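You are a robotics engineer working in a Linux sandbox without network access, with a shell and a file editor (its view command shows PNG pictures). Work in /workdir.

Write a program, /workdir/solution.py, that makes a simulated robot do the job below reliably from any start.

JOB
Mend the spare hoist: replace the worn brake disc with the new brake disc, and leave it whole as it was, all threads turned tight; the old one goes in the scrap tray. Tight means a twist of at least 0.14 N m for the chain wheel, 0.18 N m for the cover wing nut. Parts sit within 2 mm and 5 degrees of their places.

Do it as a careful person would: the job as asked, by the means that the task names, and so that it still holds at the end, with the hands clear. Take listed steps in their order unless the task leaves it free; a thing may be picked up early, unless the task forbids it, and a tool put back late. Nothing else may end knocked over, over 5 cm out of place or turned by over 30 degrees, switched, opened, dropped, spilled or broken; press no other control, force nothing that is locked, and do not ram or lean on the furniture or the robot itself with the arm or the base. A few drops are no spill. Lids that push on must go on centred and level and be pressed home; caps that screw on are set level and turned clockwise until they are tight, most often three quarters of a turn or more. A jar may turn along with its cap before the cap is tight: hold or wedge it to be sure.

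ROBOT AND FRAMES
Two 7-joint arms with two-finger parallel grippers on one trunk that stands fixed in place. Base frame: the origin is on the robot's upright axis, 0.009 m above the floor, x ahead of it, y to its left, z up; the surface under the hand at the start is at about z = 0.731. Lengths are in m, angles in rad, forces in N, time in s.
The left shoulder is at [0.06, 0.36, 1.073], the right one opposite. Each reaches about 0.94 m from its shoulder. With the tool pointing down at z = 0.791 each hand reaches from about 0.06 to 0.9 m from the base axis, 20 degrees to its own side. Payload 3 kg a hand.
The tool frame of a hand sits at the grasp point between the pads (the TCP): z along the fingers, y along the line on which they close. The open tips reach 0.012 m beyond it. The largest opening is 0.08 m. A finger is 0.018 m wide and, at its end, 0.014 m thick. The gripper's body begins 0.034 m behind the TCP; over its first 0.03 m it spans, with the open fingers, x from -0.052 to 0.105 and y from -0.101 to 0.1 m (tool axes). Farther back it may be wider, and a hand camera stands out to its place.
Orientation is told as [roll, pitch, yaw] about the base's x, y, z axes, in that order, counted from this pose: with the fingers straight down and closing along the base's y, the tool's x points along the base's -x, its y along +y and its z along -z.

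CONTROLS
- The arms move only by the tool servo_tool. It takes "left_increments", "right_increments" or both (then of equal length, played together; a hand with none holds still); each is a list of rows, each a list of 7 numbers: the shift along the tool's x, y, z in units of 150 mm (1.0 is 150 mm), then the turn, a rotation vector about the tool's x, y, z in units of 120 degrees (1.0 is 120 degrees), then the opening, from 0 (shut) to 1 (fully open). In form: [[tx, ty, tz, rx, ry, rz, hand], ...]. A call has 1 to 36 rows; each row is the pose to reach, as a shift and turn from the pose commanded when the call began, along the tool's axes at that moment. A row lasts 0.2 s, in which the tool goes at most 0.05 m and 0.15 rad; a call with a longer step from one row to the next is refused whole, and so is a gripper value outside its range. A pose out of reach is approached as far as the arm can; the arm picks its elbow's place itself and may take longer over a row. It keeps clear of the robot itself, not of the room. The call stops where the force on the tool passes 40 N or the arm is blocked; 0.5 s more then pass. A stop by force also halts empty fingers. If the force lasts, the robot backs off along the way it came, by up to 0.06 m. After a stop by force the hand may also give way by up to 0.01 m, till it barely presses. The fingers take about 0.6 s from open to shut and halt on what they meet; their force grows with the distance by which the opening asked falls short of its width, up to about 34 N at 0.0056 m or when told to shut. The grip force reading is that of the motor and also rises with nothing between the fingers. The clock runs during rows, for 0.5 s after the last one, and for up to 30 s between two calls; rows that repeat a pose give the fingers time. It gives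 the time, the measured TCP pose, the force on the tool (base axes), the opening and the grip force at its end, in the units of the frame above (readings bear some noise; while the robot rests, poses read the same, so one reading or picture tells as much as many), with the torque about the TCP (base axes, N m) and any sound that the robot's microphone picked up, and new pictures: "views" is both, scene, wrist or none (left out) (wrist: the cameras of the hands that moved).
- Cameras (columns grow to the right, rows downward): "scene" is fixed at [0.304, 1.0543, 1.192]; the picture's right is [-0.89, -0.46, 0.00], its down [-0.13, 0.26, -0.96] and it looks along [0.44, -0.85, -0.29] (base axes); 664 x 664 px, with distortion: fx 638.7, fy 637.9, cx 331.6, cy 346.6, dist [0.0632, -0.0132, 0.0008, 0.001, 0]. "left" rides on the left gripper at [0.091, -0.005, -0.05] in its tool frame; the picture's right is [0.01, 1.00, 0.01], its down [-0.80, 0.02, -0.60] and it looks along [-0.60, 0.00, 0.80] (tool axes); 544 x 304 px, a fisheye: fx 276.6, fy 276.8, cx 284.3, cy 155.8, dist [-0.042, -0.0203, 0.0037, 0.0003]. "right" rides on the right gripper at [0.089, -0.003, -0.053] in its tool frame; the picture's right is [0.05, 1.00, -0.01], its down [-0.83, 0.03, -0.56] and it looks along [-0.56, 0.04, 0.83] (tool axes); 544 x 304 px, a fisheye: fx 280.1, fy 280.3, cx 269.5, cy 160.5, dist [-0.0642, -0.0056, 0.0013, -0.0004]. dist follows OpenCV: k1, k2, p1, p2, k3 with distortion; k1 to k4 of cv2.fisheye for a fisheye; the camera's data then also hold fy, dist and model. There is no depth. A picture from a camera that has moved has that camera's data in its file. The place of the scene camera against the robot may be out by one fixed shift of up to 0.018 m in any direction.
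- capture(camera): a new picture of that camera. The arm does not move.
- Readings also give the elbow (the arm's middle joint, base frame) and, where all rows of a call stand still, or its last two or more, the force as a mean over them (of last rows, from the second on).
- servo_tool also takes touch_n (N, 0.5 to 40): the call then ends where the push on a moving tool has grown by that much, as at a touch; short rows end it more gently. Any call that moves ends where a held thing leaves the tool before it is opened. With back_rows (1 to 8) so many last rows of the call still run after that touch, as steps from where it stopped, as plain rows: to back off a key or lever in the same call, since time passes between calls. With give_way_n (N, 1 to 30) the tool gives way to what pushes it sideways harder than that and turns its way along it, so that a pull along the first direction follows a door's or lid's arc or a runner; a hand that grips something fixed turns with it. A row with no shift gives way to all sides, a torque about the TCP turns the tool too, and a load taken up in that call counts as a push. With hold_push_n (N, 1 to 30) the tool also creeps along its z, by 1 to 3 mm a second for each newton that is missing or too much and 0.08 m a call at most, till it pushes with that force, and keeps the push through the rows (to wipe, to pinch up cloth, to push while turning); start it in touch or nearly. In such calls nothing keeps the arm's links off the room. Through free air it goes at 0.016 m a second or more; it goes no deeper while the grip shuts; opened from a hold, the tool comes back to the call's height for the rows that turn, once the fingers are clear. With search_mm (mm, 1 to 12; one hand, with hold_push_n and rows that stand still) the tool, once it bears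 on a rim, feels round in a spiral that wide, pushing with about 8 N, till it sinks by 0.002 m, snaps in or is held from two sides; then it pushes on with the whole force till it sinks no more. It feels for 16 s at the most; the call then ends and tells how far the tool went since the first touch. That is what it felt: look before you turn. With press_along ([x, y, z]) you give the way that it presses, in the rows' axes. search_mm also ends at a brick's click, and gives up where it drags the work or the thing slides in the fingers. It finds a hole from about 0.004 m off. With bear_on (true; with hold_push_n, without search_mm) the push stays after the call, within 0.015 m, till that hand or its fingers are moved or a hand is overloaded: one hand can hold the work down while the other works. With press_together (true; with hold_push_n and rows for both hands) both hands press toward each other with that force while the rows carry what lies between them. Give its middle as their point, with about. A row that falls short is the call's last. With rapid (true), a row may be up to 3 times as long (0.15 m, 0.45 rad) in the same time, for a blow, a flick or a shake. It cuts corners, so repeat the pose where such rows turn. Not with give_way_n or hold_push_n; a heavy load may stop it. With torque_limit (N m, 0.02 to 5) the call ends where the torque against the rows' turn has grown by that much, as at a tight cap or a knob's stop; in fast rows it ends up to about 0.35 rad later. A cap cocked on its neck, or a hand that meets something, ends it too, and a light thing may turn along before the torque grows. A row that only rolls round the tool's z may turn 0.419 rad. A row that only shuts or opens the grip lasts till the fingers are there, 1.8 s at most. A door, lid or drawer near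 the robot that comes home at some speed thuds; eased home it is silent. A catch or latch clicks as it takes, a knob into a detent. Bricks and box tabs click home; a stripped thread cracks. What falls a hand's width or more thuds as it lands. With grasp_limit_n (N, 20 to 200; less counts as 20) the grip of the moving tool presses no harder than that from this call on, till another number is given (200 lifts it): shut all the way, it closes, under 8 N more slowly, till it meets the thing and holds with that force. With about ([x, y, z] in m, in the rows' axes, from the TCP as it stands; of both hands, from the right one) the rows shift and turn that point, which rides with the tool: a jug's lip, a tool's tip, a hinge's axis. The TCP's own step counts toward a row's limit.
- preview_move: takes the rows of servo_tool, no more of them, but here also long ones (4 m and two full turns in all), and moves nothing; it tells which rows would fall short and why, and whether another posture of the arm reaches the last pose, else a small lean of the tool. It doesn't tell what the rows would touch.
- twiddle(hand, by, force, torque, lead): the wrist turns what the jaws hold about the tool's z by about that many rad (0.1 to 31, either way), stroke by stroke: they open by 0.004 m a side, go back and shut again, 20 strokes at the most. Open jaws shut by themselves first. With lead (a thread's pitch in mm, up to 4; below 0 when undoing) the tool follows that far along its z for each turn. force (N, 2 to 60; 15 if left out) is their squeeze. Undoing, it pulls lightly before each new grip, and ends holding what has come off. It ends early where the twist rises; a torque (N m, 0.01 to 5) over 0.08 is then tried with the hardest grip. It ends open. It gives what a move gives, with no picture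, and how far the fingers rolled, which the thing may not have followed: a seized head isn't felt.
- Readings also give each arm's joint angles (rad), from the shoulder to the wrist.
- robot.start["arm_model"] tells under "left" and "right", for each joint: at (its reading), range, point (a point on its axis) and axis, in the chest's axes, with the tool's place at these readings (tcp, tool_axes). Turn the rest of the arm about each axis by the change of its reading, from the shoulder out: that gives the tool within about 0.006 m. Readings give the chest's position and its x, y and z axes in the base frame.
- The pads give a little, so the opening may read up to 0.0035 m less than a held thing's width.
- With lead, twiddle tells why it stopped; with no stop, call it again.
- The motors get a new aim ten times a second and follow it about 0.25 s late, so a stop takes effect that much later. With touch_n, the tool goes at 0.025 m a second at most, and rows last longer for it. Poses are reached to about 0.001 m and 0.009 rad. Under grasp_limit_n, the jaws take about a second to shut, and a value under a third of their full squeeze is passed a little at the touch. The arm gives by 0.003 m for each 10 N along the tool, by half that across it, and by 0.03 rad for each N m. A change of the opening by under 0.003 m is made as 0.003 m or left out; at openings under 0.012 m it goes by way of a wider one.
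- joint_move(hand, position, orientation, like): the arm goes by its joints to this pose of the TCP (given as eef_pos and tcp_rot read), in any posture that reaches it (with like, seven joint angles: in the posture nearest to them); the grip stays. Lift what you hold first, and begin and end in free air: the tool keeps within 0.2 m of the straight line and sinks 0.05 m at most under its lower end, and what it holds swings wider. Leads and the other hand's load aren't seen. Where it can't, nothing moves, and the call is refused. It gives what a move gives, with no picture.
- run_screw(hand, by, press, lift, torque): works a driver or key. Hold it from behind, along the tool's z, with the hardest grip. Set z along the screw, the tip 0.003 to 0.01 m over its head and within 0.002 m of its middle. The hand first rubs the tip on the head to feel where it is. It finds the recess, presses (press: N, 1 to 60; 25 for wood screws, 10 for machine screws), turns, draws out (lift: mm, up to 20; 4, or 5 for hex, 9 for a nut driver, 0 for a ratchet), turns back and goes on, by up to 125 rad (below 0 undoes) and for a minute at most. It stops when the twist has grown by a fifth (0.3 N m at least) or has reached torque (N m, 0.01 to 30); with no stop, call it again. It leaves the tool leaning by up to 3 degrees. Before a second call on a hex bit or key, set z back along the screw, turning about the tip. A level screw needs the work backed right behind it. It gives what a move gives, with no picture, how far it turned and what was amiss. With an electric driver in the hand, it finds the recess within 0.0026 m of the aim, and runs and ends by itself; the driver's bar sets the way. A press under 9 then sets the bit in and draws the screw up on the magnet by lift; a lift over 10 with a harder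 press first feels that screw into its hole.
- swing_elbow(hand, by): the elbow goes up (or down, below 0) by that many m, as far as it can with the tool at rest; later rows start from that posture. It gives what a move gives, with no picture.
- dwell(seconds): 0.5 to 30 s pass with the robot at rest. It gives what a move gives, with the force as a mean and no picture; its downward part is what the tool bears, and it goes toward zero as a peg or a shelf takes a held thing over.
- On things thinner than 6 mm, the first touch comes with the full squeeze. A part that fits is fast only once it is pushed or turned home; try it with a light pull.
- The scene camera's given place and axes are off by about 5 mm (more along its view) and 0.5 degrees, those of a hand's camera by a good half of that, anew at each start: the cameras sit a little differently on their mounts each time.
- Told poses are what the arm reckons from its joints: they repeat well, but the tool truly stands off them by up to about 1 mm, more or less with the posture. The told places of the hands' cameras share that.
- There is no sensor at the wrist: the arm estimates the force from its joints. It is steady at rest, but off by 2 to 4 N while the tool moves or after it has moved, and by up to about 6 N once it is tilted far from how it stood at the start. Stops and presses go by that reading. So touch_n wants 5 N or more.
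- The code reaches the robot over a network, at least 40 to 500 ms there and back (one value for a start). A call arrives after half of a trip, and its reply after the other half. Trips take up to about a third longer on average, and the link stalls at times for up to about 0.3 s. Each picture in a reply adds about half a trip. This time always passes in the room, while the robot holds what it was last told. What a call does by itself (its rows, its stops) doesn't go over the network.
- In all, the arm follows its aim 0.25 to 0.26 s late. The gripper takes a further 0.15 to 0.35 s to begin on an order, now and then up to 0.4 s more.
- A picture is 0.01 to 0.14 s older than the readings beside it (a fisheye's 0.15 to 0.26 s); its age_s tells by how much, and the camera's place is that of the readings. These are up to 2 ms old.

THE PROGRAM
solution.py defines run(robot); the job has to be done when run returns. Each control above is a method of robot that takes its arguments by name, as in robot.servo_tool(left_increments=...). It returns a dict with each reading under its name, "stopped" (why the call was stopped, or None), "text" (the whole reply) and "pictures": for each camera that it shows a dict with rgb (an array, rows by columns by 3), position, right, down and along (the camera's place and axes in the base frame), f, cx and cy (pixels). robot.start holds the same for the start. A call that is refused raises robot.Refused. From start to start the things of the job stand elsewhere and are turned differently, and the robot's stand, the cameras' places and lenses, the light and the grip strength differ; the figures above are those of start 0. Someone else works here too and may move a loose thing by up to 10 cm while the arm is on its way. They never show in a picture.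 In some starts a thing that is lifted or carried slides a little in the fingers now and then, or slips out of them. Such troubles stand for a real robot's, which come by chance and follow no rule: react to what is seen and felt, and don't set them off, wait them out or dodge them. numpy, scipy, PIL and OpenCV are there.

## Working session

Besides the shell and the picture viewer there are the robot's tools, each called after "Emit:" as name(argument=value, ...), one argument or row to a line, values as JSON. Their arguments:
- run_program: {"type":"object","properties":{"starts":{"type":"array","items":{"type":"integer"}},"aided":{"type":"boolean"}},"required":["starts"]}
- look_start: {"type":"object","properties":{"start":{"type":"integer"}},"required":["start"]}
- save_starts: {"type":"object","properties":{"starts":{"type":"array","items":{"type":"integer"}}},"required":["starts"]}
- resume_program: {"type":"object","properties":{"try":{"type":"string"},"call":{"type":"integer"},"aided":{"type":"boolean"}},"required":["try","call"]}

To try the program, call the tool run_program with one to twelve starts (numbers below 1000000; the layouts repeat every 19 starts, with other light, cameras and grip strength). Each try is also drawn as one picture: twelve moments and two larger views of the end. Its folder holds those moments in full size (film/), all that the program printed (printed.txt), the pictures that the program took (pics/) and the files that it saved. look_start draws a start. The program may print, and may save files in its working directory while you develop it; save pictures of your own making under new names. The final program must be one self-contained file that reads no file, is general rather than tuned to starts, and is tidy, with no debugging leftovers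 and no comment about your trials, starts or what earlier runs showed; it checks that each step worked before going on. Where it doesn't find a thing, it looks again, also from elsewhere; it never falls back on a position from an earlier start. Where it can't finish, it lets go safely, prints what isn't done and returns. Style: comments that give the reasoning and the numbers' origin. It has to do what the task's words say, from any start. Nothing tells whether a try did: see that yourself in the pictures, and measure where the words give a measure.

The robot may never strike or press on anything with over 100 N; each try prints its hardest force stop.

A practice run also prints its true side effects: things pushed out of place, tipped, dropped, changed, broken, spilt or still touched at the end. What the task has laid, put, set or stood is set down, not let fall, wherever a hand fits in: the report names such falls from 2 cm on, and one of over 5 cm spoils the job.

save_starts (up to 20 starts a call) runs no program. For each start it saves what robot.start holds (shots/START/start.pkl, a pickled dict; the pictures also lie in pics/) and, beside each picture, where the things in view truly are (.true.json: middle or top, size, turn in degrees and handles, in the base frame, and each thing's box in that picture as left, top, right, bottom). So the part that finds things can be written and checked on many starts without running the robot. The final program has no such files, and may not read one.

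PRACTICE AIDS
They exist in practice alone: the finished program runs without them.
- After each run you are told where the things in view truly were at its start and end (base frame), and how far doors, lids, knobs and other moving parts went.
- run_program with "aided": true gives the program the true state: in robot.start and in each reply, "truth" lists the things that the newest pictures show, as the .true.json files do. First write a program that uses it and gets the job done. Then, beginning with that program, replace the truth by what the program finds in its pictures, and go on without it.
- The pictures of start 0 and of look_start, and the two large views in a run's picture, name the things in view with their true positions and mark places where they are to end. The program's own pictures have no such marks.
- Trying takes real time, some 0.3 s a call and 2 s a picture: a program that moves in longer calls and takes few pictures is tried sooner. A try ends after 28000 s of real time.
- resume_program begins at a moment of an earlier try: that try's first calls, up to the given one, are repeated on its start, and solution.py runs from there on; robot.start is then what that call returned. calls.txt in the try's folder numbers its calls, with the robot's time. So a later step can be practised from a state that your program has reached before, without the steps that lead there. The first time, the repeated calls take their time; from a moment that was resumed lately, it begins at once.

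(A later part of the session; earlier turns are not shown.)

View /workdir/pics/m.png

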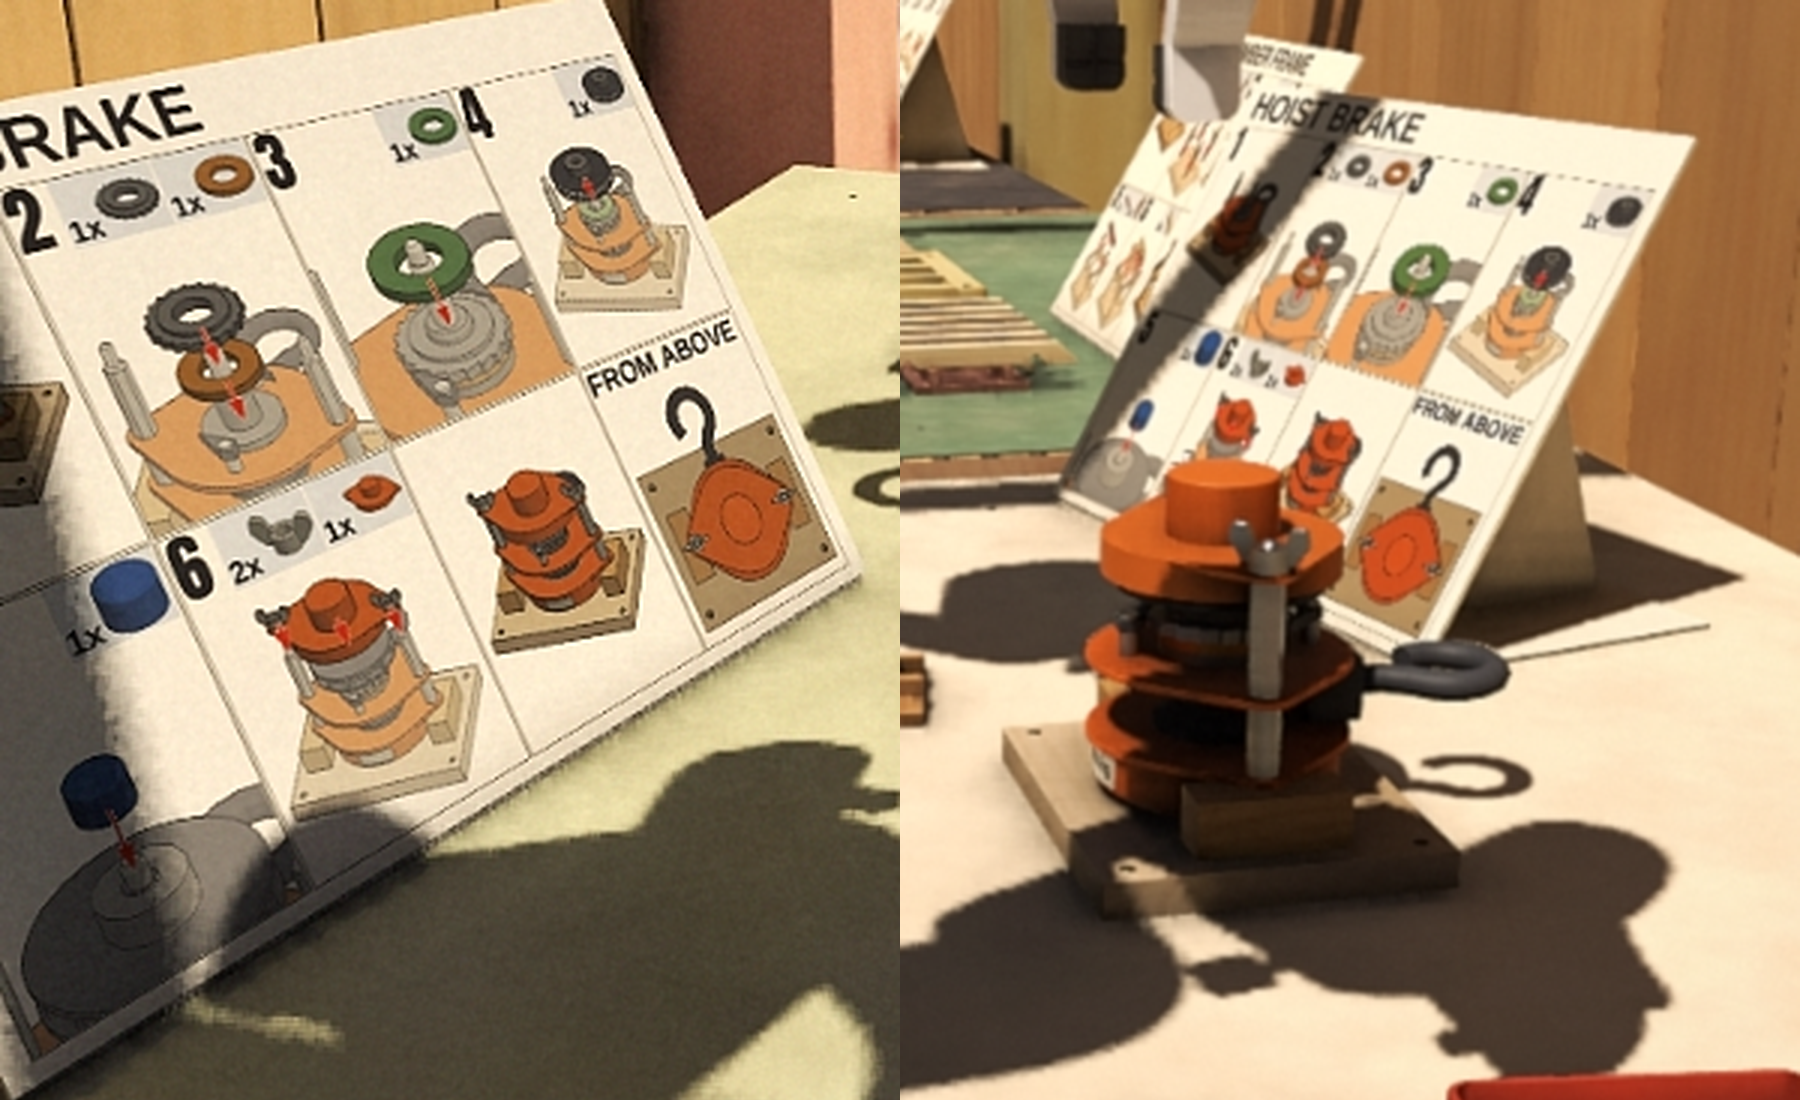

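```bash
cd /workdir; mkdir -p dev; cat > dev/base.py <<'E'
import numpy as np, cv2, json, pickle, time
from scipy.spatial.transform import Rotation as Rot
DOWN=np.diag([-1.,1.,-1.])
def Rz(a): return Rot.from_euler('z',a).as_matrix()
def down(yaw): return Rz(yaw)@DOWN
def brief(r,h):
    return 't=%.1f stop=%s pos=%s rot=%s F=%s T=%s w=%s ff=%s q=%s'%(r['clock'],r['stopped'],r[h+'_eef_pos'],r[h+'_tcp_rot'],r[h+'_force'],r[h+'_ft_torque'],r[h+'_grip_width'],r[h+'_finger_force'],r[h+'_joint angles'])
def extra(r):
    return [l for l in r['text'].split('\n') if not l.startswith(('left_','right_','chest','clock'))]
class Arm:
    def __init__(s,robot,h):
        s.robot=robot; s.h=h; s.take(robot.start); s.grip=1.0 if robot.start[h+'_finger_force']<5 else 0.
        if s.grip: s.grip=min(1,s.w/0.08)
    def take(s,r,tag=None):
        h=s.h; s.r=r
        s.p=np.array(r[h+'_eef_pos']); s.R=Rot.from_euler('xyz',r[h+'_tcp_rot']).as_matrix()@DOWN
        s.yaw=r[h+'_tcp_rot'][2]
        s.F=np.array(r[h+'_force']); s.w=r[h+'_grip_width']
        if tag: print(tag,brief(r,h),extra(r))
        return r
    def rows(s,rows,tag=None,**k):
        return s.take(s.robot.servo_tool(**{s.h+'_increments':[[float(x) for x in r] for r in rows]},**k),tag)
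    def go(s,p=None,R=None,w=None,step=0.04,rstep=0.14,tag=None,hold=0,**k):
        p=s.p if p is None else np.array(p,float); R=s.R if R is None else R
        if w is not None: s.grip=w/0.08
        d=s.R.T@(p-s.p); v=Rot.from_matrix(s.R.T@R).as_rotvec()
        n=int(max(1,np.ceil(np.linalg.norm(d)/step),np.ceil(np.linalg.norm(v)/rstep)))
        assert n+hold<=36,n
        rows=[list(d*i/n/0.15)+list(v*i/n/np.radians(120))+[s.grip] for i in list(range(1,n+1))+[n]*hold]
        return s.rows(rows,tag,**k)
    def rel(s,d=(0,0,0),yaw=0,**k):
        return s.go(s.p+d,Rz(yaw)@s.R,**k)
    def fine(s,p,R,**k):
        s.go(p,R,**k); return s.go(p,R,**k)
    def jaws(s,w,**k):
        return s.go(w=w,**k)
    def pic(s):
        r=s.robot.capture(camera=s.h); return r
    def tw(s,tag='tw',**k):
        return s.take(s.robot.twiddle(hand=s.h,**k),tag)
def things(r):
    t=r['truth']
    if isinstance(t,dict): t=t['things']
    return t
def find(r,n): return [o for o in things(r) if o['name']==n]
E
cat > dev/e1.py <<'E'
def run(robot):
    print(robot.start['truth'])
    print([a for a in dir(robot)])
    L=Arm(robot,'left')
    c=np.array(find(robot.start,'hoist cover')[0]['centre'])
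    L.go([c[0],c[1],1.02],down(0),tag='a')
    r=L.pic(); print(r.keys(), r['text'])
    L.go([c[0],c[1],1.02],down(0),tag='a2')
    for y in (0,-1.2,1.2):
        L.go([c[0],c[1],0.93],down(y),tag='b')
        r=L.pic()
    print(r['truth'])
    L.go([c[0],c[1],1.0],down(0),tag='b')
    L.go([0.72,0.386,0.95],down(0),tag='c');L.pic()
    L.go([0.72,0.386,0.80],down(0),tag='c');r=L.pic()
    print(r['truth'])
    L.go([0.72,0.386,0.80],down(1.2),tag='c');r=L.pic()
    L.jaws(0,tag='shut');L.pic()
    L.jaws(0.04,tag='half');L.pic()
    print(robot.preview_move(left_increments=[[0,0,-1,0,0,0,1],[-3,0,-1,0,0,0,1]]))
E
cat dev/base.py dev/e1.py > solution.py
```

```text
(no output)
```

Emit:
run_program(
  starts=[0],
  aided=true,
)

```text
start 0: the program ran to its end; ended at 27 s after 21 calls; force stops 0; side effects: none; picture: runs/002_start0/film.png
truly, at the start (base frame, m): bronze backing ring middle [0.732, 0.133, 0.819], turned -85.0 degrees; ratchet middle [0.732, 0.133, 0.826], turned -85.0 degrees; new brake disc middle [0.721, 0.386, 0.75], turned 64.0 degrees; hoist cover middle [0.732, 0.133, 0.868], turned -85.0 degrees; chain wheel middle [0.732, 0.133, 0.853], turned -85.0 degrees; cover wing nut middle [0.726, 0.195, 0.873], turned 176.0 degrees; cover wing nut middle [0.738, 0.071, 0.872], turned -91.0 degrees; worn brake disc middle [0.732, 0.133, 0.833], turned -85.0 degrees; hoist scrap top [0.646, -0.1, 0.735], turned -69.0 degrees; scrap tray middle [0.646, -0.1, 0.745], turned -69.0 degrees
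truly, at the end (base frame, m): bronze backing ring middle [0.732, 0.133, 0.819], turned -85.0 degrees; ratchet middle [0.732, 0.133, 0.826], turned -85.0 degrees; new brake disc middle [0.721, 0.386, 0.75], turned 64.0 degrees; hoist cover middle [0.732, 0.133, 0.868], turned -85.0 degrees; chain wheel middle [0.732, 0.133, 0.853], turned -85.0 degrees; cover wing nut middle [0.726, 0.195, 0.873], turned 176.0 degrees; cover wing nut middle [0.738, 0.071, 0.872], turned -91.0 degrees; worn brake disc middle [0.732, 0.133, 0.833], turned -85.0 degrees; hoist scrap top [0.646, -0.1, 0.735], turned -69.0 degrees; disc rest middle [0.724, 0.385, 0.739], turned -105.0 degrees; hoist leaflet middle [0.958, 0.471, 0.87], turned -89.0 degrees; scrap tray middle [0.646, -0.1, 0.745], turned -69.0 degrees
.7999] rot=[-0.003, 0.002, 1.201] F=[-1.5, -1.6, 1.1] T=[0.13, -0.28, -0.09] w=0.0 ff=26.7 q=[0.159, 0.731, -0.215, 1.754, 0.234, 0.677, 1.016] ["left joints allow a turn about the tool's z of: [5.236, -1.396]"]
half t=26.6 stop=None pos=[0.72, 0.3862, 0.7999] rot=[-0.003, 0.002, 1.201] F=[-1.4, -1.5, 1.0] T=[0.12, -0.28, -0.08] w=0.04 ff=0.0 q=[0.159, 0.731, -0.215, 1.754, 0.234, 0.677, 1.016] ["left joints allow a turn about the tool's z of: [5.236, -1.396]"]
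{'stopped': None, 'text': 'left hand would fall short: row 2 (row 2: the arm is stretched; short by 0.186 m and 0.0 rad; no clear posture reaches the last pose from here)', 'left hand would fall short': 'row 2 (row 2: the arm is stretched; short by 0.186 m and 0.0 rad; no clear posture reaches the last pose from here)', 'truth': [{'name': 'bronze backing ring', 'centre': [0.732, 0.133, 0.819], 'size': [0.053, 0.053, 0.006], 'yaw': -85.0, 'tilt': 0, 'foot_top_z': [0.816, 0.822]}, {'name': 'ratchet', 'centre': [0.732, 0.133, 0.826], 'size': [0.061, 0.061, 0.009], 'yaw': -85.0, 'tilt': 0, 'foot_top_z': [0.822, 0.83]}, {'name': 'new brake disc', 'centre': [0.721, 0.386, 0.75], 'size': [0.053, 0.053, 0.006], 'yaw': 64.0, 'tilt': 0, 'foot_top_z': [0.748, 0.753]}, {'name': 'hoist cover', 'centre': [0.732, 0.133, 0.868], 'size': [0.147, 0.103, 0.043], 'yaw': -85.0, 'tilt': 0, 'foot_top_z': [0.846, 0.889]}, {'name': 'chain wheel', 'centre': [0.732, 0.133, 0.853], 'size': [0.091, 0.091, 0.033], 'yaw': -85.0, 'tilt': 0, 'foot_top_z': [0.836, 0.87]}, {'name': 'cover wing nut', 'centre': [0.726, 0.195, 0.873], 'size': [0.034, 0.016, 0.018], 'yaw': 176.0, 'tilt': 0, 'foot_top_z': [0.864, 0.882]}, {'name': 'cover wing nut', 'centre': [0.738, 0.071, 0.872], 'size': [0.034, 0.016, 0.018], 'yaw': -91.0, 'tilt': 0, 'foot_top_z': [0.863, 0.882]}, {'name': 'worn brake disc', 'centre': [0.732, 0.133, 0.833], 'size': [0.053, 0.053, 0.006], 'yaw': -85.0, 'tilt': 0, 'foot_top_z': [0.83, 0.836]}, {'name': 'hoist scrap', 'top': [0.646, -0.1, 0.735], 'size': [0.131, 0.098], 'yaw': -69.0}, {'name': 'disc rest', 'centre': [0.724, 0.385, 0.739], 'size': [0.089, 0.065, 0.017], 'yaw': -105.0, 'tilt': 0, 'foot_top_z': [0.731, 0.748]}, {'name': 'hoist leaflet', 'centre': [0.958, 0.471, 0.87], 'size': [0.439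, 0.201, 0.278], 'yaw': -89.0, 'tilt': 0, 'foot_top_z': [0.731, 1.009]}, {'name': 'scrap tray', 'centre': [0.646, -0.1, 0.745], 'size': [0.137, 0.104, 0.029], 'yaw': -69.0, 'tilt': 0, 'foot_top_z': [0.731, 0.76]}], 'pictures': {}}
```

```bash
cd /workdir; ls runs/002_start0 runs/002_start0/pics; cut -c1-420 runs/002_start0/printed.txt; cat runs/002_start0/calls.txt | cut -c1-200
cat > dev/mont.py <<'E'
import sys
from PIL import Image, ImageDraw
# usage: mont.py cols scale files...
cols=int(sys.argv[1]); sc=float(sys.argv[2]); fs=sys.argv[3:]
ims=[]
for f in fs:
    crop=None
    if '@' in f: f,c=f.split('@'); crop=tuple(map(int,c.split(',')))
    im=Image.open(f).convert('RGB')
    if crop: im=im.crop(crop)
    im=im.resize((int(im.width*sc),int(im.height*sc)),Image.BICUBIC)
    ImageDraw.Draw(im).text((3,3),f[-40:],fill=(255,255,0)); ims.append(im)
w=max(i.width for i in ims); h=max(i.height for i in ims)
W=Image.new('RGB',(w*cols,h*((len(ims)+cols-1)//cols)))
for k,i in enumerate(ims): W.paste(i,((k%cols)*w,(k//cols)*h))
W.save('/workdir/pics/m.png')
E
python3 dev/mont.py 2 1.7 $(ls runs/002_start0/pics/*left.png | tail -n 9 | grep -v XXX| sed -n '1,4p;6,9p')
```

```text
runs/002_start0:
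calls.txt
film
film.png
pics
printed.txt
solution.py

runs/002_start0/pics:
000_left.json
000_left.png
000_right.json
000_right.png
000_scene.json
000_scene.png
002_left.json
002_left.png
006_left.json
006_left.png
008_left.json
008_left.png
011_left.json
011_left.png
014_left.json
014_left.png
017_left.json
017_left.png
019_left.json
019_left.png
022_left.json
022_left.png
024_left.json
024_left.png
[{'name': 'bronze backing ring', 'centre': [0.732, 0.133, 0.819], 'size': [0.053, 0.053, 0.006], 'yaw': -85.0, 'tilt': 0, 'foot_top_z': [0.816, 0.822]}, {'name': 'ratchet', 'centre': [0.732, 0.133, 0.826], 'size': [0.061, 0.061, 0.009], 'yaw': -85.0, 'tilt': 0, 'foot_top_z': [0.822, 0.83]}, {'name': 'new brake disc', 'centre': [0.721, 0.386, 0.75], 'size': [0.053, 0.053, 0.006], 'yaw': 64.0, 'tilt': 0, 'foot_top_z': 
['Refused', '__class__', '__copy__', '__deepcopy__', '__delattr__', '__dict__', '__dir__', '__doc__', '__eq__', '__firstlineno__', '__format__', '__ge__', '__getattr__', '__getattribute__', '__getstate__', '__gt__', '__hash__', '__init__', '__init_subclass__', '__le__', '__lt__', '__module__', '__ne__', '__new__', '__reduce__', '__reduce_ex__', '__repr__', '__setattr__', '__sizeof__', '__static_attributes__', '__str_
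a t=3.4 stop=None pos=[0.7319, 0.1336, 1.0198] rot=[-0.002, 0.004, -0.002] F=[0.5, 0.6, 1.2] T=[-0.08, -0.06, -0.1] w=0.08 ff=0.1 q=[0.216, 0.553, 0.141, 1.417, -0.079, 1.178, 0.367] ["left joints allow a turn about the tool's z of: [4.363, -1.745]"]
dict_keys(['stopped', 'text', 'taken', 'truth', 'pictures']) taken
a2 t=5.3 stop=None pos=[0.731, 0.1317, 1.0197] rot=[0.003, -0.005, -0.002] F=[0.1, 0.3, 0.9] T=[-0.06, -0.04, -0.03] w=0.08 ff=0.1 q=[0.222, 0.55, 0.14, 1.426, -0.084, 1.168, 0.372] ["left joints allow a turn about the tool's z of: [4.363, -1.745]"]
b t=6.5 stop=None pos=[0.7326, 0.1328, 0.9306] rot=[0.0, 0.005, 0.0] F=[0.3, -0.4, 2.0] T=[0.14, 0.02, -0.08] w=0.08 ff=0.0 q=[0.222, 0.646, 0.131, 1.501, -0.091, 1.005, 0.375] ["left joints allow a turn about the tool's z of: [4.363, -1.92]"]
b t=9.3 stop=None pos=[0.732, 0.1338, 0.9293] rot=[-0.002, 0.004, -1.199] F=[1.2, -0.4, 1.6] T=[-0.02, 0.0, 0.07] w=0.08 ff=0.0 q=[0.065, 0.667, 0.33, 1.504, -0.241, 1.012, -0.744] ["left joints allow a turn about the tool's z of: [3.142, -3.142]"]
b t=13.9 stop=None pos=[0.7317, 0.132, 0.9296] rot=[-0.009, 0.003, 1.201] F=[0.6, -0.1, 0.7] T=[-0.03, -0.04, -0.09] w=0.08 ff=0.1 q=[0.396, 0.635, -0.087, 1.52, 0.068, 0.981, 1.489] ["left joints allow a turn about the tool's z of: [5.585, -0.698]"]
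[{'name': 'bronze backing ring', 'centre': [0.732, 0.133, 0.819], 'size': [0.053, 0.053, 0.006], 'yaw': -85.0, 'tilt': 0, 'foot_top_z': [0.816, 0.822]}, {'name': 'ratchet', 'centre': [0.732, 0.133, 0.826], 'size': [0.061, 0.061, 0.009], 'yaw': -85.0, 'tilt': 0, 'foot_top_z': [0.822, 0.83]}, {'name': 'new brake disc', 'centre': [0.721, 0.386, 0.75], 'size': [0.053, 0.053, 0.006], 'yaw': 64.0, 'tilt': 0, 'foot_top_z': 
b t=16.6 stop=None pos=[0.7329, 0.1343, 1.0] rot=[0.002, 0.005, -0.002] F=[1.3, -0.4, 0.6] T=[0.05, 0.02, -0.11] w=0.08 ff=0.1 q=[0.243, 0.571, 0.105, 1.436, -0.063, 1.141, 0.358] ["left joints allow a turn about the tool's z of: [4.363, -1.92]"]
c t=18.8 stop=None pos=[0.7191, 0.3854, 0.9502] rot=[0.003, -0.004, 0.002] F=[-0.3, 0.7, 0.7] T=[-0.05, -0.05, -0.09] w=0.08 ff=0.1 q=[-0.051, 0.457, 0.016, 1.754, -0.012, 0.927, -0.03] ["left joints allow a turn about the tool's z of: [4.014, -2.269]"]
c t=20.5 stop=None pos=[0.7201, 0.385, 0.8001] rot=[0.0, 0.0, 0.0] F=[0.3, -0.4, 1.1] T=[-0.02, 0.03, -0.04] w=0.08 ff=0.0 q=[-0.049, 0.717, 0.012, 1.756, -0.014, 0.668, -0.028] ["left joints allow a turn about the tool's z of: [4.189, -2.618]"]
[{'name': 'bronze backing ring', 'centre': [0.732, 0.133, 0.819], 'size': [0.053, 0.053, 0.006], 'yaw': -85.0, 'tilt': 0, 'foot_top_z': [0.816, 0.822]}, {'name': 'ratchet', 'centre': [0.732, 0.133, 0.826], 'size': [0.061, 0.061, 0.009], 'yaw': -85.0, 'tilt': 0, 'foot_top_z': [0.822, 0.83]}, {'name': 'new brake disc', 'centre': [0.721, 0.386, 0.75], 'size': [0.053, 0.053, 0.006], 'yaw': 64.0, 'tilt': 0, 'foot_top_z': 
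c t=23.2 stop=None pos=[0.7199, 0.3859, 0.7999] rot=[-0.005, 0.002, 1.206] F=[-1.5, -1.6, 1.1] T=[0.13, -0.27, -0.08] w=0.08 ff=0.1 q=[0.161, 0.731, -0.215, 1.754, 0.236, 0.677, 1.019] ["left joints allow a turn about the tool's z of: [5.236, -1.396]"]
shut t=25.1 stop=None pos=[0.72, 0.3862, 0.7999] rot=[-0.003, 0.002, 1.201] F=[-1.5, -1.6, 1.1] T=[0.13, -0.28, -0.09] w=0.0 ff=26.7 q=[0.159, 0.731, -0.215, 1.754, 0.234, 0.677, 1.016] ["left joints allow a turn about the tool's z of: [5.236, -1.396]"]
half t=26.6 stop=None pos=[0.72, 0.3862, 0.7999] rot=[-0.003, 0.002, 1.201] F=[-1.4, -1.5, 1.0] T=[0.12, -0.28, -0.08] w=0.04 ff=0.0 q=[0.159, 0.731, -0.215, 1.754, 0.234, 0.677, 1.016] ["left joints allow a turn about the tool's z of: [5.236, -1.396]"]
{'stopped': None, 'text': 'left hand would fall short: row 2 (row 2: the arm is stretched; short by 0.186 m and 0.0 rad; no clear posture reaches the last pose from here)', 'left hand would fall short': 'row 2 (row 2: the arm is stretched; short by 0.186 m and 0.0 rad; no clear posture reaches the last pose from here)', 'truth': [{'name': 'bronze backing ring', 'centre': [0.732, 0.133, 0.819], 'size': [0.053, 0.053, 
1 3.4 s servo_tool
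2 3.5 s capture
3 5.3 s servo_tool
4 6.5 s servo_tool
5 6.7 s capture
6 9.3 s servo_tool
7 9.4 s capture
8 13.9 s servo_tool
9 14.0 s capture
10 16.6 s servo_tool
11 18.8 s servo_tool
12 18.9 s capture
13 20.5 s servo_tool
14 20.6 s capture
15 23.2 s servo_tool
16 23.3 s capture
17 25.1 s servo_tool
18 25.2 s capture
19 26.6 s servo_tool
20 26.8 s capture
21 27.0 s preview_move
```

View /workdir/pics/m.png

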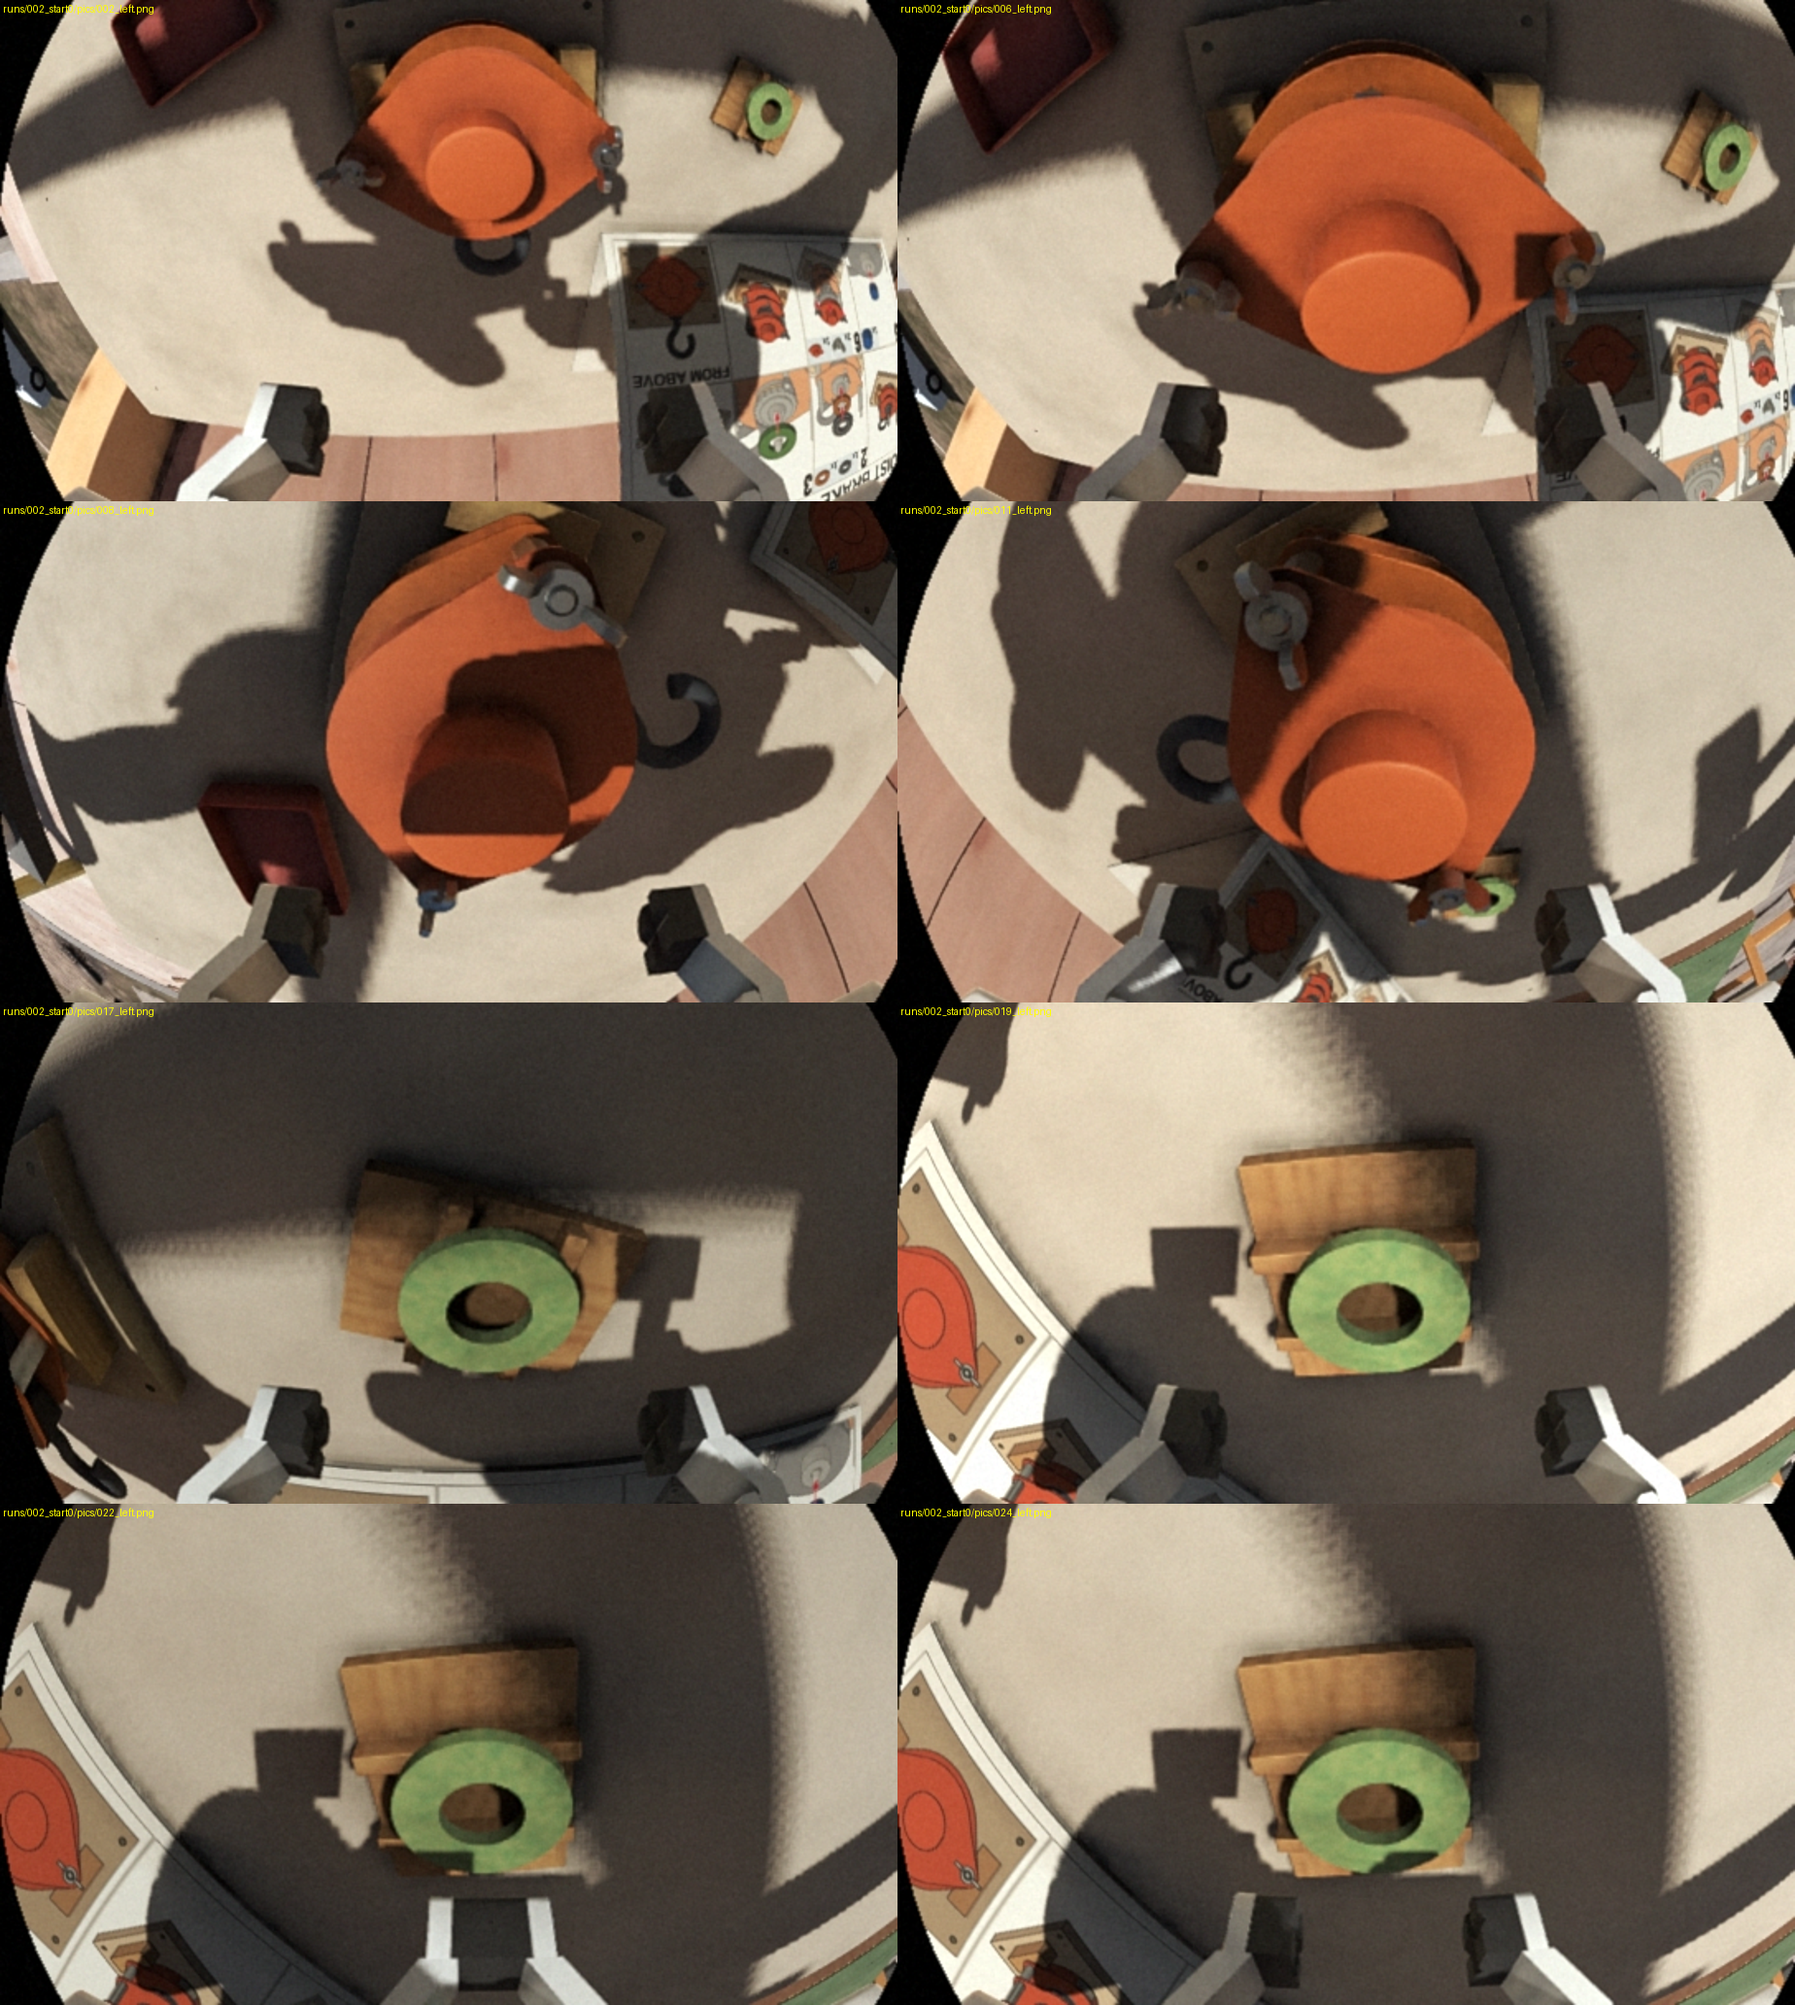

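```bash
cd /workdir; cat > dev/e1.py <<'E'
def nuts(r): return [(o['centre'],o['yaw'],o['tilt'],o['foot_top_z']) for o in find(r,'cover wing nut')]
def run(robot):
    L=Arm(robot,'left')
    n=np.array([0.7263,0.1952,0.873])
    L.go([n[0],n[1],0.93],down(-1.64),tag='a')
    for i in range(3): L.take(robot.dwell(seconds=0.5),'dw')
    for i in range(4): L.rows([[0.0003/0.15,0,0,0,0,0,1]],'x+.3')
    L.take(robot.dwell(seconds=1),'dw')
    for i in range(4): L.rows([[-0.0003/0.15,0,0,0,0,0,1]],'x-.3')
    L.take(robot.dwell(seconds=1),'dw')
    L.go([n[0],n[1],0.93],down(-1.64),tag='a2',hold=3,w=0.046)
    L.pic()
    L.go([n[0],n[1],0.880],down(-1.64),tag='dn',hold=3,step=0.02)
    L.pic()
    L.jaws(0,tag='shut'); r=L.pic(); print(nuts(r))
    for k in range(6):
        r=L.rows([[0,0,0,0,0,-np.pi/6*i/3/np.radians(120),0] for i in (1,2,3)],'turn'); print(nuts(r))
    L.jaws(0.046,tag='open'); r=L.pic(); print(nuts(r))
    L.rows([[0,0,0,0,0,np.pi*i/8/np.radians(120),L.grip] for i in range(1,9)],'back')
    r=L.tw(by=-3.14,force=20,lead=-1.25); r=L.pic(); print(nuts(r))
E
cat dev/base.py dev/e1.py > solution.py
```

```text
(no output)
```

Emit:
run_program(
  starts=[0],
  aided=true,
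)

```text
start 0: the program ran to its end; ended at 46 s after 31 calls; force stops 0; side effects: none; picture: runs/003_start0/film.png
truly, at the start (base frame, m): bronze backing ring middle [0.732, 0.133, 0.819], turned -85.0 degrees; ratchet middle [0.732, 0.133, 0.826], turned -85.0 degrees; new brake disc middle [0.721, 0.386, 0.75], turned 64.0 degrees; hoist cover middle [0.732, 0.133, 0.868], turned -85.0 degrees; chain wheel middle [0.732, 0.133, 0.853], turned -85.0 degrees; cover wing nut middle [0.726, 0.195, 0.873], turned 176.0 degrees; cover wing nut middle [0.738, 0.071, 0.872], turned -91.0 degrees; worn brake disc middle [0.732, 0.133, 0.833], turned -85.0 degrees; hoist scrap top [0.646, -0.1, 0.735], turned -69.0 degrees; scrap tray middle [0.646, -0.1, 0.745], turned -69.0 degrees
truly, at the end (base frame, m): bronze backing ring middle [0.732, 0.133, 0.819], turned -85.0 degrees; ratchet middle [0.732, 0.133, 0.826], turned -85.0 degrees; new brake disc middle [0.721, 0.386, 0.75], turned 64.0 degrees; hoist cover middle [0.731, 0.132, 0.868], turned -85.0 degrees; chain wheel middle [0.732, 0.133, 0.853], turned -85.0 degrees; cover wing nut middle [0.726, 0.195, 0.874], turned 177.0 degrees; cover wing nut middle [0.738, 0.071, 0.872], turned -91.0 degrees; worn brake disc middle [0.732, 0.133, 0.833], turned -85.0 degrees; hoist scrap top [0.646, -0.1, 0.735], turned -69.0 degrees; disc rest middle [0.724, 0.385, 0.739], turned -105.0 degrees; scrap tray middle [0.646, -0.1, 0.745], turned -69.0 degrees; hoist leaflet middle [0.958, 0.471, 0.87], turned -89.0 degrees
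s z of: [3.665, -2.793]"]
[([0.726, 0.195, 0.873], -123.0, 0, [0.864, 0.883]), ([0.738, 0.071, 0.872], -91.0, 0, [0.863, 0.882])]
turn t=26.1 stop=None pos=[0.7269, 0.196, 0.8801] rot=[0.0, -0.005, -0.066] F=[2.9, 0.3, 1.8] T=[0.04, -0.14, 0.04] w=0.0327 ff=34.1 q=[0.45, 0.654, -0.246, 1.649, 0.195, 0.855, 0.061] ["left joints allow a turn about the tool's z of: [4.189, -2.269]"]
[([0.726, 0.195, 0.874], -93.0, 0, [0.864, 0.883]), ([0.738, 0.071, 0.872], -91.0, 0, [0.863, 0.882])]
turn t=27.3 stop=None pos=[0.7269, 0.1963, 0.8803] rot=[-0.002, -0.005, 0.459] F=[1.0, 2.4, 1.9] T=[-0.06, 0.03, 0.0] w=0.0327 ff=34.4 q=[0.525, 0.668, -0.333, 1.646, 0.265, 0.867, 0.545] ["left joints allow a turn about the tool's z of: [4.712, -1.745]"]
[([0.726, 0.195, 0.874], -63.0, 0, [0.864, 0.883]), ([0.738, 0.071, 0.872], -91.0, 0, [0.863, 0.882])]
turn t=28.6 stop=None pos=[0.7267, 0.1966, 0.8804] rot=[-0.002, -0.005, 0.979] F=[1.4, 3.5, 1.3] T=[-0.11, -0.06, 0.08] w=0.0327 ff=34.1 q=[0.597, 0.686, -0.421, 1.642, 0.335, 0.881, 1.026] ["left joints allow a turn about the tool's z of: [5.236, -1.222]"]
[([0.726, 0.195, 0.874], -33.0, 0, [0.864, 0.883]), ([0.738, 0.071, 0.872], -91.0, 0, [0.863, 0.882])]
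turn t=29.9 stop=None pos=[0.7261, 0.1966, 0.8807] rot=[-0.002, -0.004, 1.501] F=[-0.8, 4.0, 2.5] T=[-0.07, 0.01, -0.04] w=0.0327 ff=33.4 q=[0.665, 0.709, -0.506, 1.637, 0.408, 0.901, 1.506] ["left joints allow a turn about the tool's z of: [5.76, -0.698]"]
[([0.726, 0.195, 0.874], -3.0, 0, [0.865, 0.883]), ([0.738, 0.071, 0.872], -91.0, 0, [0.863, 0.882])]
open t=31.3 stop=None pos=[0.7261, 0.1964, 0.8807] rot=[-0.002, -0.004, 1.499] F=[0.9, 1.0, 1.8] T=[-0.08, 0.0, -0.06] w=0.0457 ff=0.1 q=[0.665, 0.709, -0.504, 1.639, 0.407, 0.901, 1.506] ["left joints allow a turn about the tool's z of: [5.76, -0.698]"]
[([0.726, 0.195, 0.874], -3.0, 0, [0.865, 0.883]), ([0.738, 0.071, 0.872], -91.0, 0, [0.863, 0.882])]
back t=34.0 stop=None pos=[0.7263, 0.1957, 0.8798] rot=[0.007, -0.002, -1.64] F=[0.8, 0.2, 2.2] T=[-0.03, -0.08, 0.07] w=0.0457 ff=0.1 q=[0.18, 0.637, 0.072, 1.658, -0.058, 0.841, -1.365] ["left joints allow a turn about the tool's z of: [2.618, -3.84]"]
tw t=45.2 stop=None pos=[0.726, 0.1967, 0.8811] rot=[0.0, 0.0, 1.501] F=[0.6, -0.5, 0.2] T=[0.1, 0.03, -0.05] w=0.0509 ff=0.1 q=[0.627, 0.696, -0.459, 1.639, 0.37, 0.895, 1.527] ['fingers rolled: -3.142', 'strokes: 2']
[([0.726, 0.195, 0.874], 177.0, 0, [0.865, 0.884]), ([0.738, 0.071, 0.872], -91.0, 0, [0.863, 0.882])]
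```

```bash
cd /workdir; d=$(ls -d runs/* | tail -1); sed -e 's/q=\[[^]]*\]//; s/left joints allow a turn about the tool.s z of//' $d/printed.txt; python3 dev/mont.py 2 1.5 $(ls $d/pics/*left.png | tail -n 4)
```

```text
a t=3.0 stop=None pos=[0.7264, 0.1944, 0.9295] rot=[-0.004, -0.003, -1.648] F=[0.0, 0.9, 2.2] T=[-0.18, -0.06, -0.1] w=0.08 ff=0.1  [": [2.618, -3.84]"]
dw t=4.2 stop=None pos=[0.7259, 0.1951, 0.9294] rot=[0.0, -0.004, -1.641] F=[0.6, 0.8, 1.7] T=[-0.11, 0.06, -0.09] w=0.08 ff=0.0  []
dw t=5.3 stop=None pos=[0.7259, 0.195, 0.9293] rot=[0.0, -0.004, -1.641] F=[0.6, 0.8, 1.7] T=[-0.11, 0.07, -0.09] w=0.08 ff=0.0  []
dw t=6.5 stop=None pos=[0.7259, 0.195, 0.9293] rot=[0.0, -0.004, -1.641] F=[0.6, 0.8, 1.7] T=[-0.1, 0.06, -0.09] w=0.08 ff=0.2  []
x+.3 t=7.4 stop=None pos=[0.7259, 0.1951, 0.9293] rot=[0.0, -0.004, -1.641] F=[0.6, 0.8, 1.7] T=[-0.1, 0.06, -0.09] w=0.08 ff=0.1  [": [2.618, -3.84]"]
x+.3 t=8.2 stop=None pos=[0.7259, 0.195, 0.9293] rot=[0.0, -0.004, -1.641] F=[0.7, 0.8, 1.7] T=[-0.09, 0.07, -0.09] w=0.08 ff=0.0  [": [2.618, -3.84]"]
x+.3 t=9.1 stop=None pos=[0.7259, 0.1951, 0.9293] rot=[0.0, -0.004, -1.641] F=[0.6, 0.8, 1.7] T=[-0.1, 0.06, -0.1] w=0.08 ff=0.1  [": [2.618, -3.84]"]
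x+.3 t=10.0 stop=None pos=[0.7263, 0.1963, 0.9295] rot=[0.0, -0.004, -1.641] F=[0.5, 1.0, 1.2] T=[-0.09, -0.02, -0.05] w=0.08 ff=0.1  [": [2.618, -3.84]"]
dw t=11.6 stop=None pos=[0.7263, 0.1962, 0.9295] rot=[0.0, -0.004, -1.641] F=[0.6, 1.0, 1.2] T=[-0.1, -0.02, -0.04] w=0.08 ff=0.1  []
x-.3 t=12.6 stop=None pos=[0.7262, 0.1958, 0.9294] rot=[0.0, -0.004, -1.641] F=[-0.2, 1.4, 0.8] T=[-0.12, -0.15, 0.03] w=0.08 ff=0.1  [": [2.618, -3.84]"]
x-.3 t=13.5 stop=None pos=[0.7263, 0.1958, 0.9292] rot=[0.0, -0.004, -1.641] F=[-0.2, 1.3, 0.9] T=[-0.12, -0.14, 0.03] w=0.08 ff=0.0  [": [2.618, -3.84]"]
x-.3 t=14.4 stop=None pos=[0.7257, 0.1946, 0.9291] rot=[0.0, -0.004, -1.641] F=[-0.2, 1.2, 0.8] T=[-0.09, -0.15, 0.03] w=0.08 ff=0.2  [": [2.618, -3.84]"]
x-.3 t=15.2 stop=None pos=[0.7257, 0.1947, 0.9292] rot=[0.0, -0.004, -1.641] F=[-0.3, 1.1, 0.9] T=[-0.08, -0.14, 0.03] w=0.08 ff=0.0  [": [2.618, -3.84]"]
dw t=16.9 stop=None pos=[0.7257, 0.1947, 0.9292] rot=[0.0, -0.004, -1.641] F=[-0.3, 1.1, 0.9] T=[-0.08, -0.15, 0.03] w=0.08 ff=0.0  []
a2 t=18.4 stop=None pos=[0.7266, 0.1949, 0.93] rot=[-0.005, 0.004, -1.641] F=[-0.2, 0.4, 1.0] T=[-0.06, -0.1, 0.05] w=0.046 ff=0.0  [": [2.618, -3.84]"]
dn t=20.5 stop=None pos=[0.7267, 0.1952, 0.8797] rot=[0.003, -0.004, -1.641] F=[-0.2, -0.2, 1.4] T=[-0.02, -0.18, 0.0] w=0.046 ff=0.0  [": [2.618, -3.84]"]
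shut t=22.0 stop=None pos=[0.7262, 0.1954, 0.8799] rot=[0.002, -0.004, -1.641] F=[-2.4, 0.3, 1.7] T=[-0.06, -0.03, 0.02] w=0.0327 ff=34.2  [": [2.618, -3.84]"]
[([0.726, 0.195, 0.873], 176.0, 0, [0.864, 0.882]), ([0.738, 0.071, 0.872], -91.0, 0, [0.863, 0.882])]
turn t=23.5 stop=None pos=[0.7266, 0.1954, 0.88] rot=[0.0, -0.004, -1.111] F=[-0.4, -1.1, 1.1] T=[0.12, -0.13, -0.12] w=0.0327 ff=34.2  [": [3.142, -3.316]"]
[([0.726, 0.195, 0.873], -153.0, 0, [0.864, 0.883]), ([0.738, 0.071, 0.872], -91.0, 0, [0.863, 0.882])]
turn t=24.8 stop=None pos=[0.7268, 0.1956, 0.88] rot=[0.0, -0.005, -0.592] F=[0.3, 1.3, 1.2] T=[-0.02, -0.02, 0.06] w=0.0327 ff=33.9  [": [3.665, -2.793]"]
[([0.726, 0.195, 0.873], -123.0, 0, [0.864, 0.883]), ([0.738, 0.071, 0.872], -91.0, 0, [0.863, 0.882])]
turn t=26.1 stop=None pos=[0.7269, 0.196, 0.8801] rot=[0.0, -0.005, -0.066] F=[2.9, 0.3, 1.8] T=[0.04, -0.14, 0.04] w=0.0327 ff=34.1  [": [4.189, -2.269]"]
[([0.726, 0.195, 0.874], -93.0, 0, [0.864, 0.883]), ([0.738, 0.071, 0.872], -91.0, 0, [0.863, 0.882])]
turn t=27.3 stop=None pos=[0.7269, 0.1963, 0.8803] rot=[-0.002, -0.005, 0.459] F=[1.0, 2.4, 1.9] T=[-0.06, 0.03, 0.0] w=0.0327 ff=34.4  [": [4.712, -1.745]"]
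[([0.726, 0.195, 0.874], -63.0, 0, [0.864, 0.883]), ([0.738, 0.071, 0.872], -91.0, 0, [0.863, 0.882])]
turn t=28.6 stop=None pos=[0.7267, 0.1966, 0.8804] rot=[-0.002, -0.005, 0.979] F=[1.4, 3.5, 1.3] T=[-0.11, -0.06, 0.08] w=0.0327 ff=34.1  [": [5.236, -1.222]"]
[([0.726, 0.195, 0.874], -33.0, 0, [0.864, 0.883]), ([0.738, 0.071, 0.872], -91.0, 0, [0.863, 0.882])]
turn t=29.9 stop=None pos=[0.7261, 0.1966, 0.8807] rot=[-0.002, -0.004, 1.501] F=[-0.8, 4.0, 2.5] T=[-0.07, 0.01, -0.04] w=0.0327 ff=33.4  [": [5.76, -0.698]"]
[([0.726, 0.195, 0.874], -3.0, 0, [0.865, 0.883]), ([0.738, 0.071, 0.872], -91.0, 0, [0.863, 0.882])]
open t=31.3 stop=None pos=[0.7261, 0.1964, 0.8807] rot=[-0.002, -0.004, 1.499] F=[0.9, 1.0, 1.8] T=[-0.08, 0.0, -0.06] w=0.0457 ff=0.1  [": [5.76, -0.698]"]
[([0.726, 0.195, 0.874], -3.0, 0, [0.865, 0.883]), ([0.738, 0.071, 0.872], -91.0, 0, [0.863, 0.882])]
back t=34.0 stop=None pos=[0.7263, 0.1957, 0.8798] rot=[0.007, -0.002, -1.64] F=[0.8, 0.2, 2.2] T=[-0.03, -0.08, 0.07] w=0.0457 ff=0.1  [": [2.618, -3.84]"]
tw t=45.2 stop=None pos=[0.726, 0.1967, 0.8811] rot=[0.0, 0.0, 1.501] F=[0.6, -0.5, 0.2] T=[0.1, 0.03, -0.05] w=0.0509 ff=0.1  ['fingers rolled: -3.142', 'strokes: 2']
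[([0.726, 0.195, 0.874], 177.0, 0, [0.865, 0.884]), ([0.738, 0.071, 0.872], -91.0, 0, [0.863, 0.882])]
```

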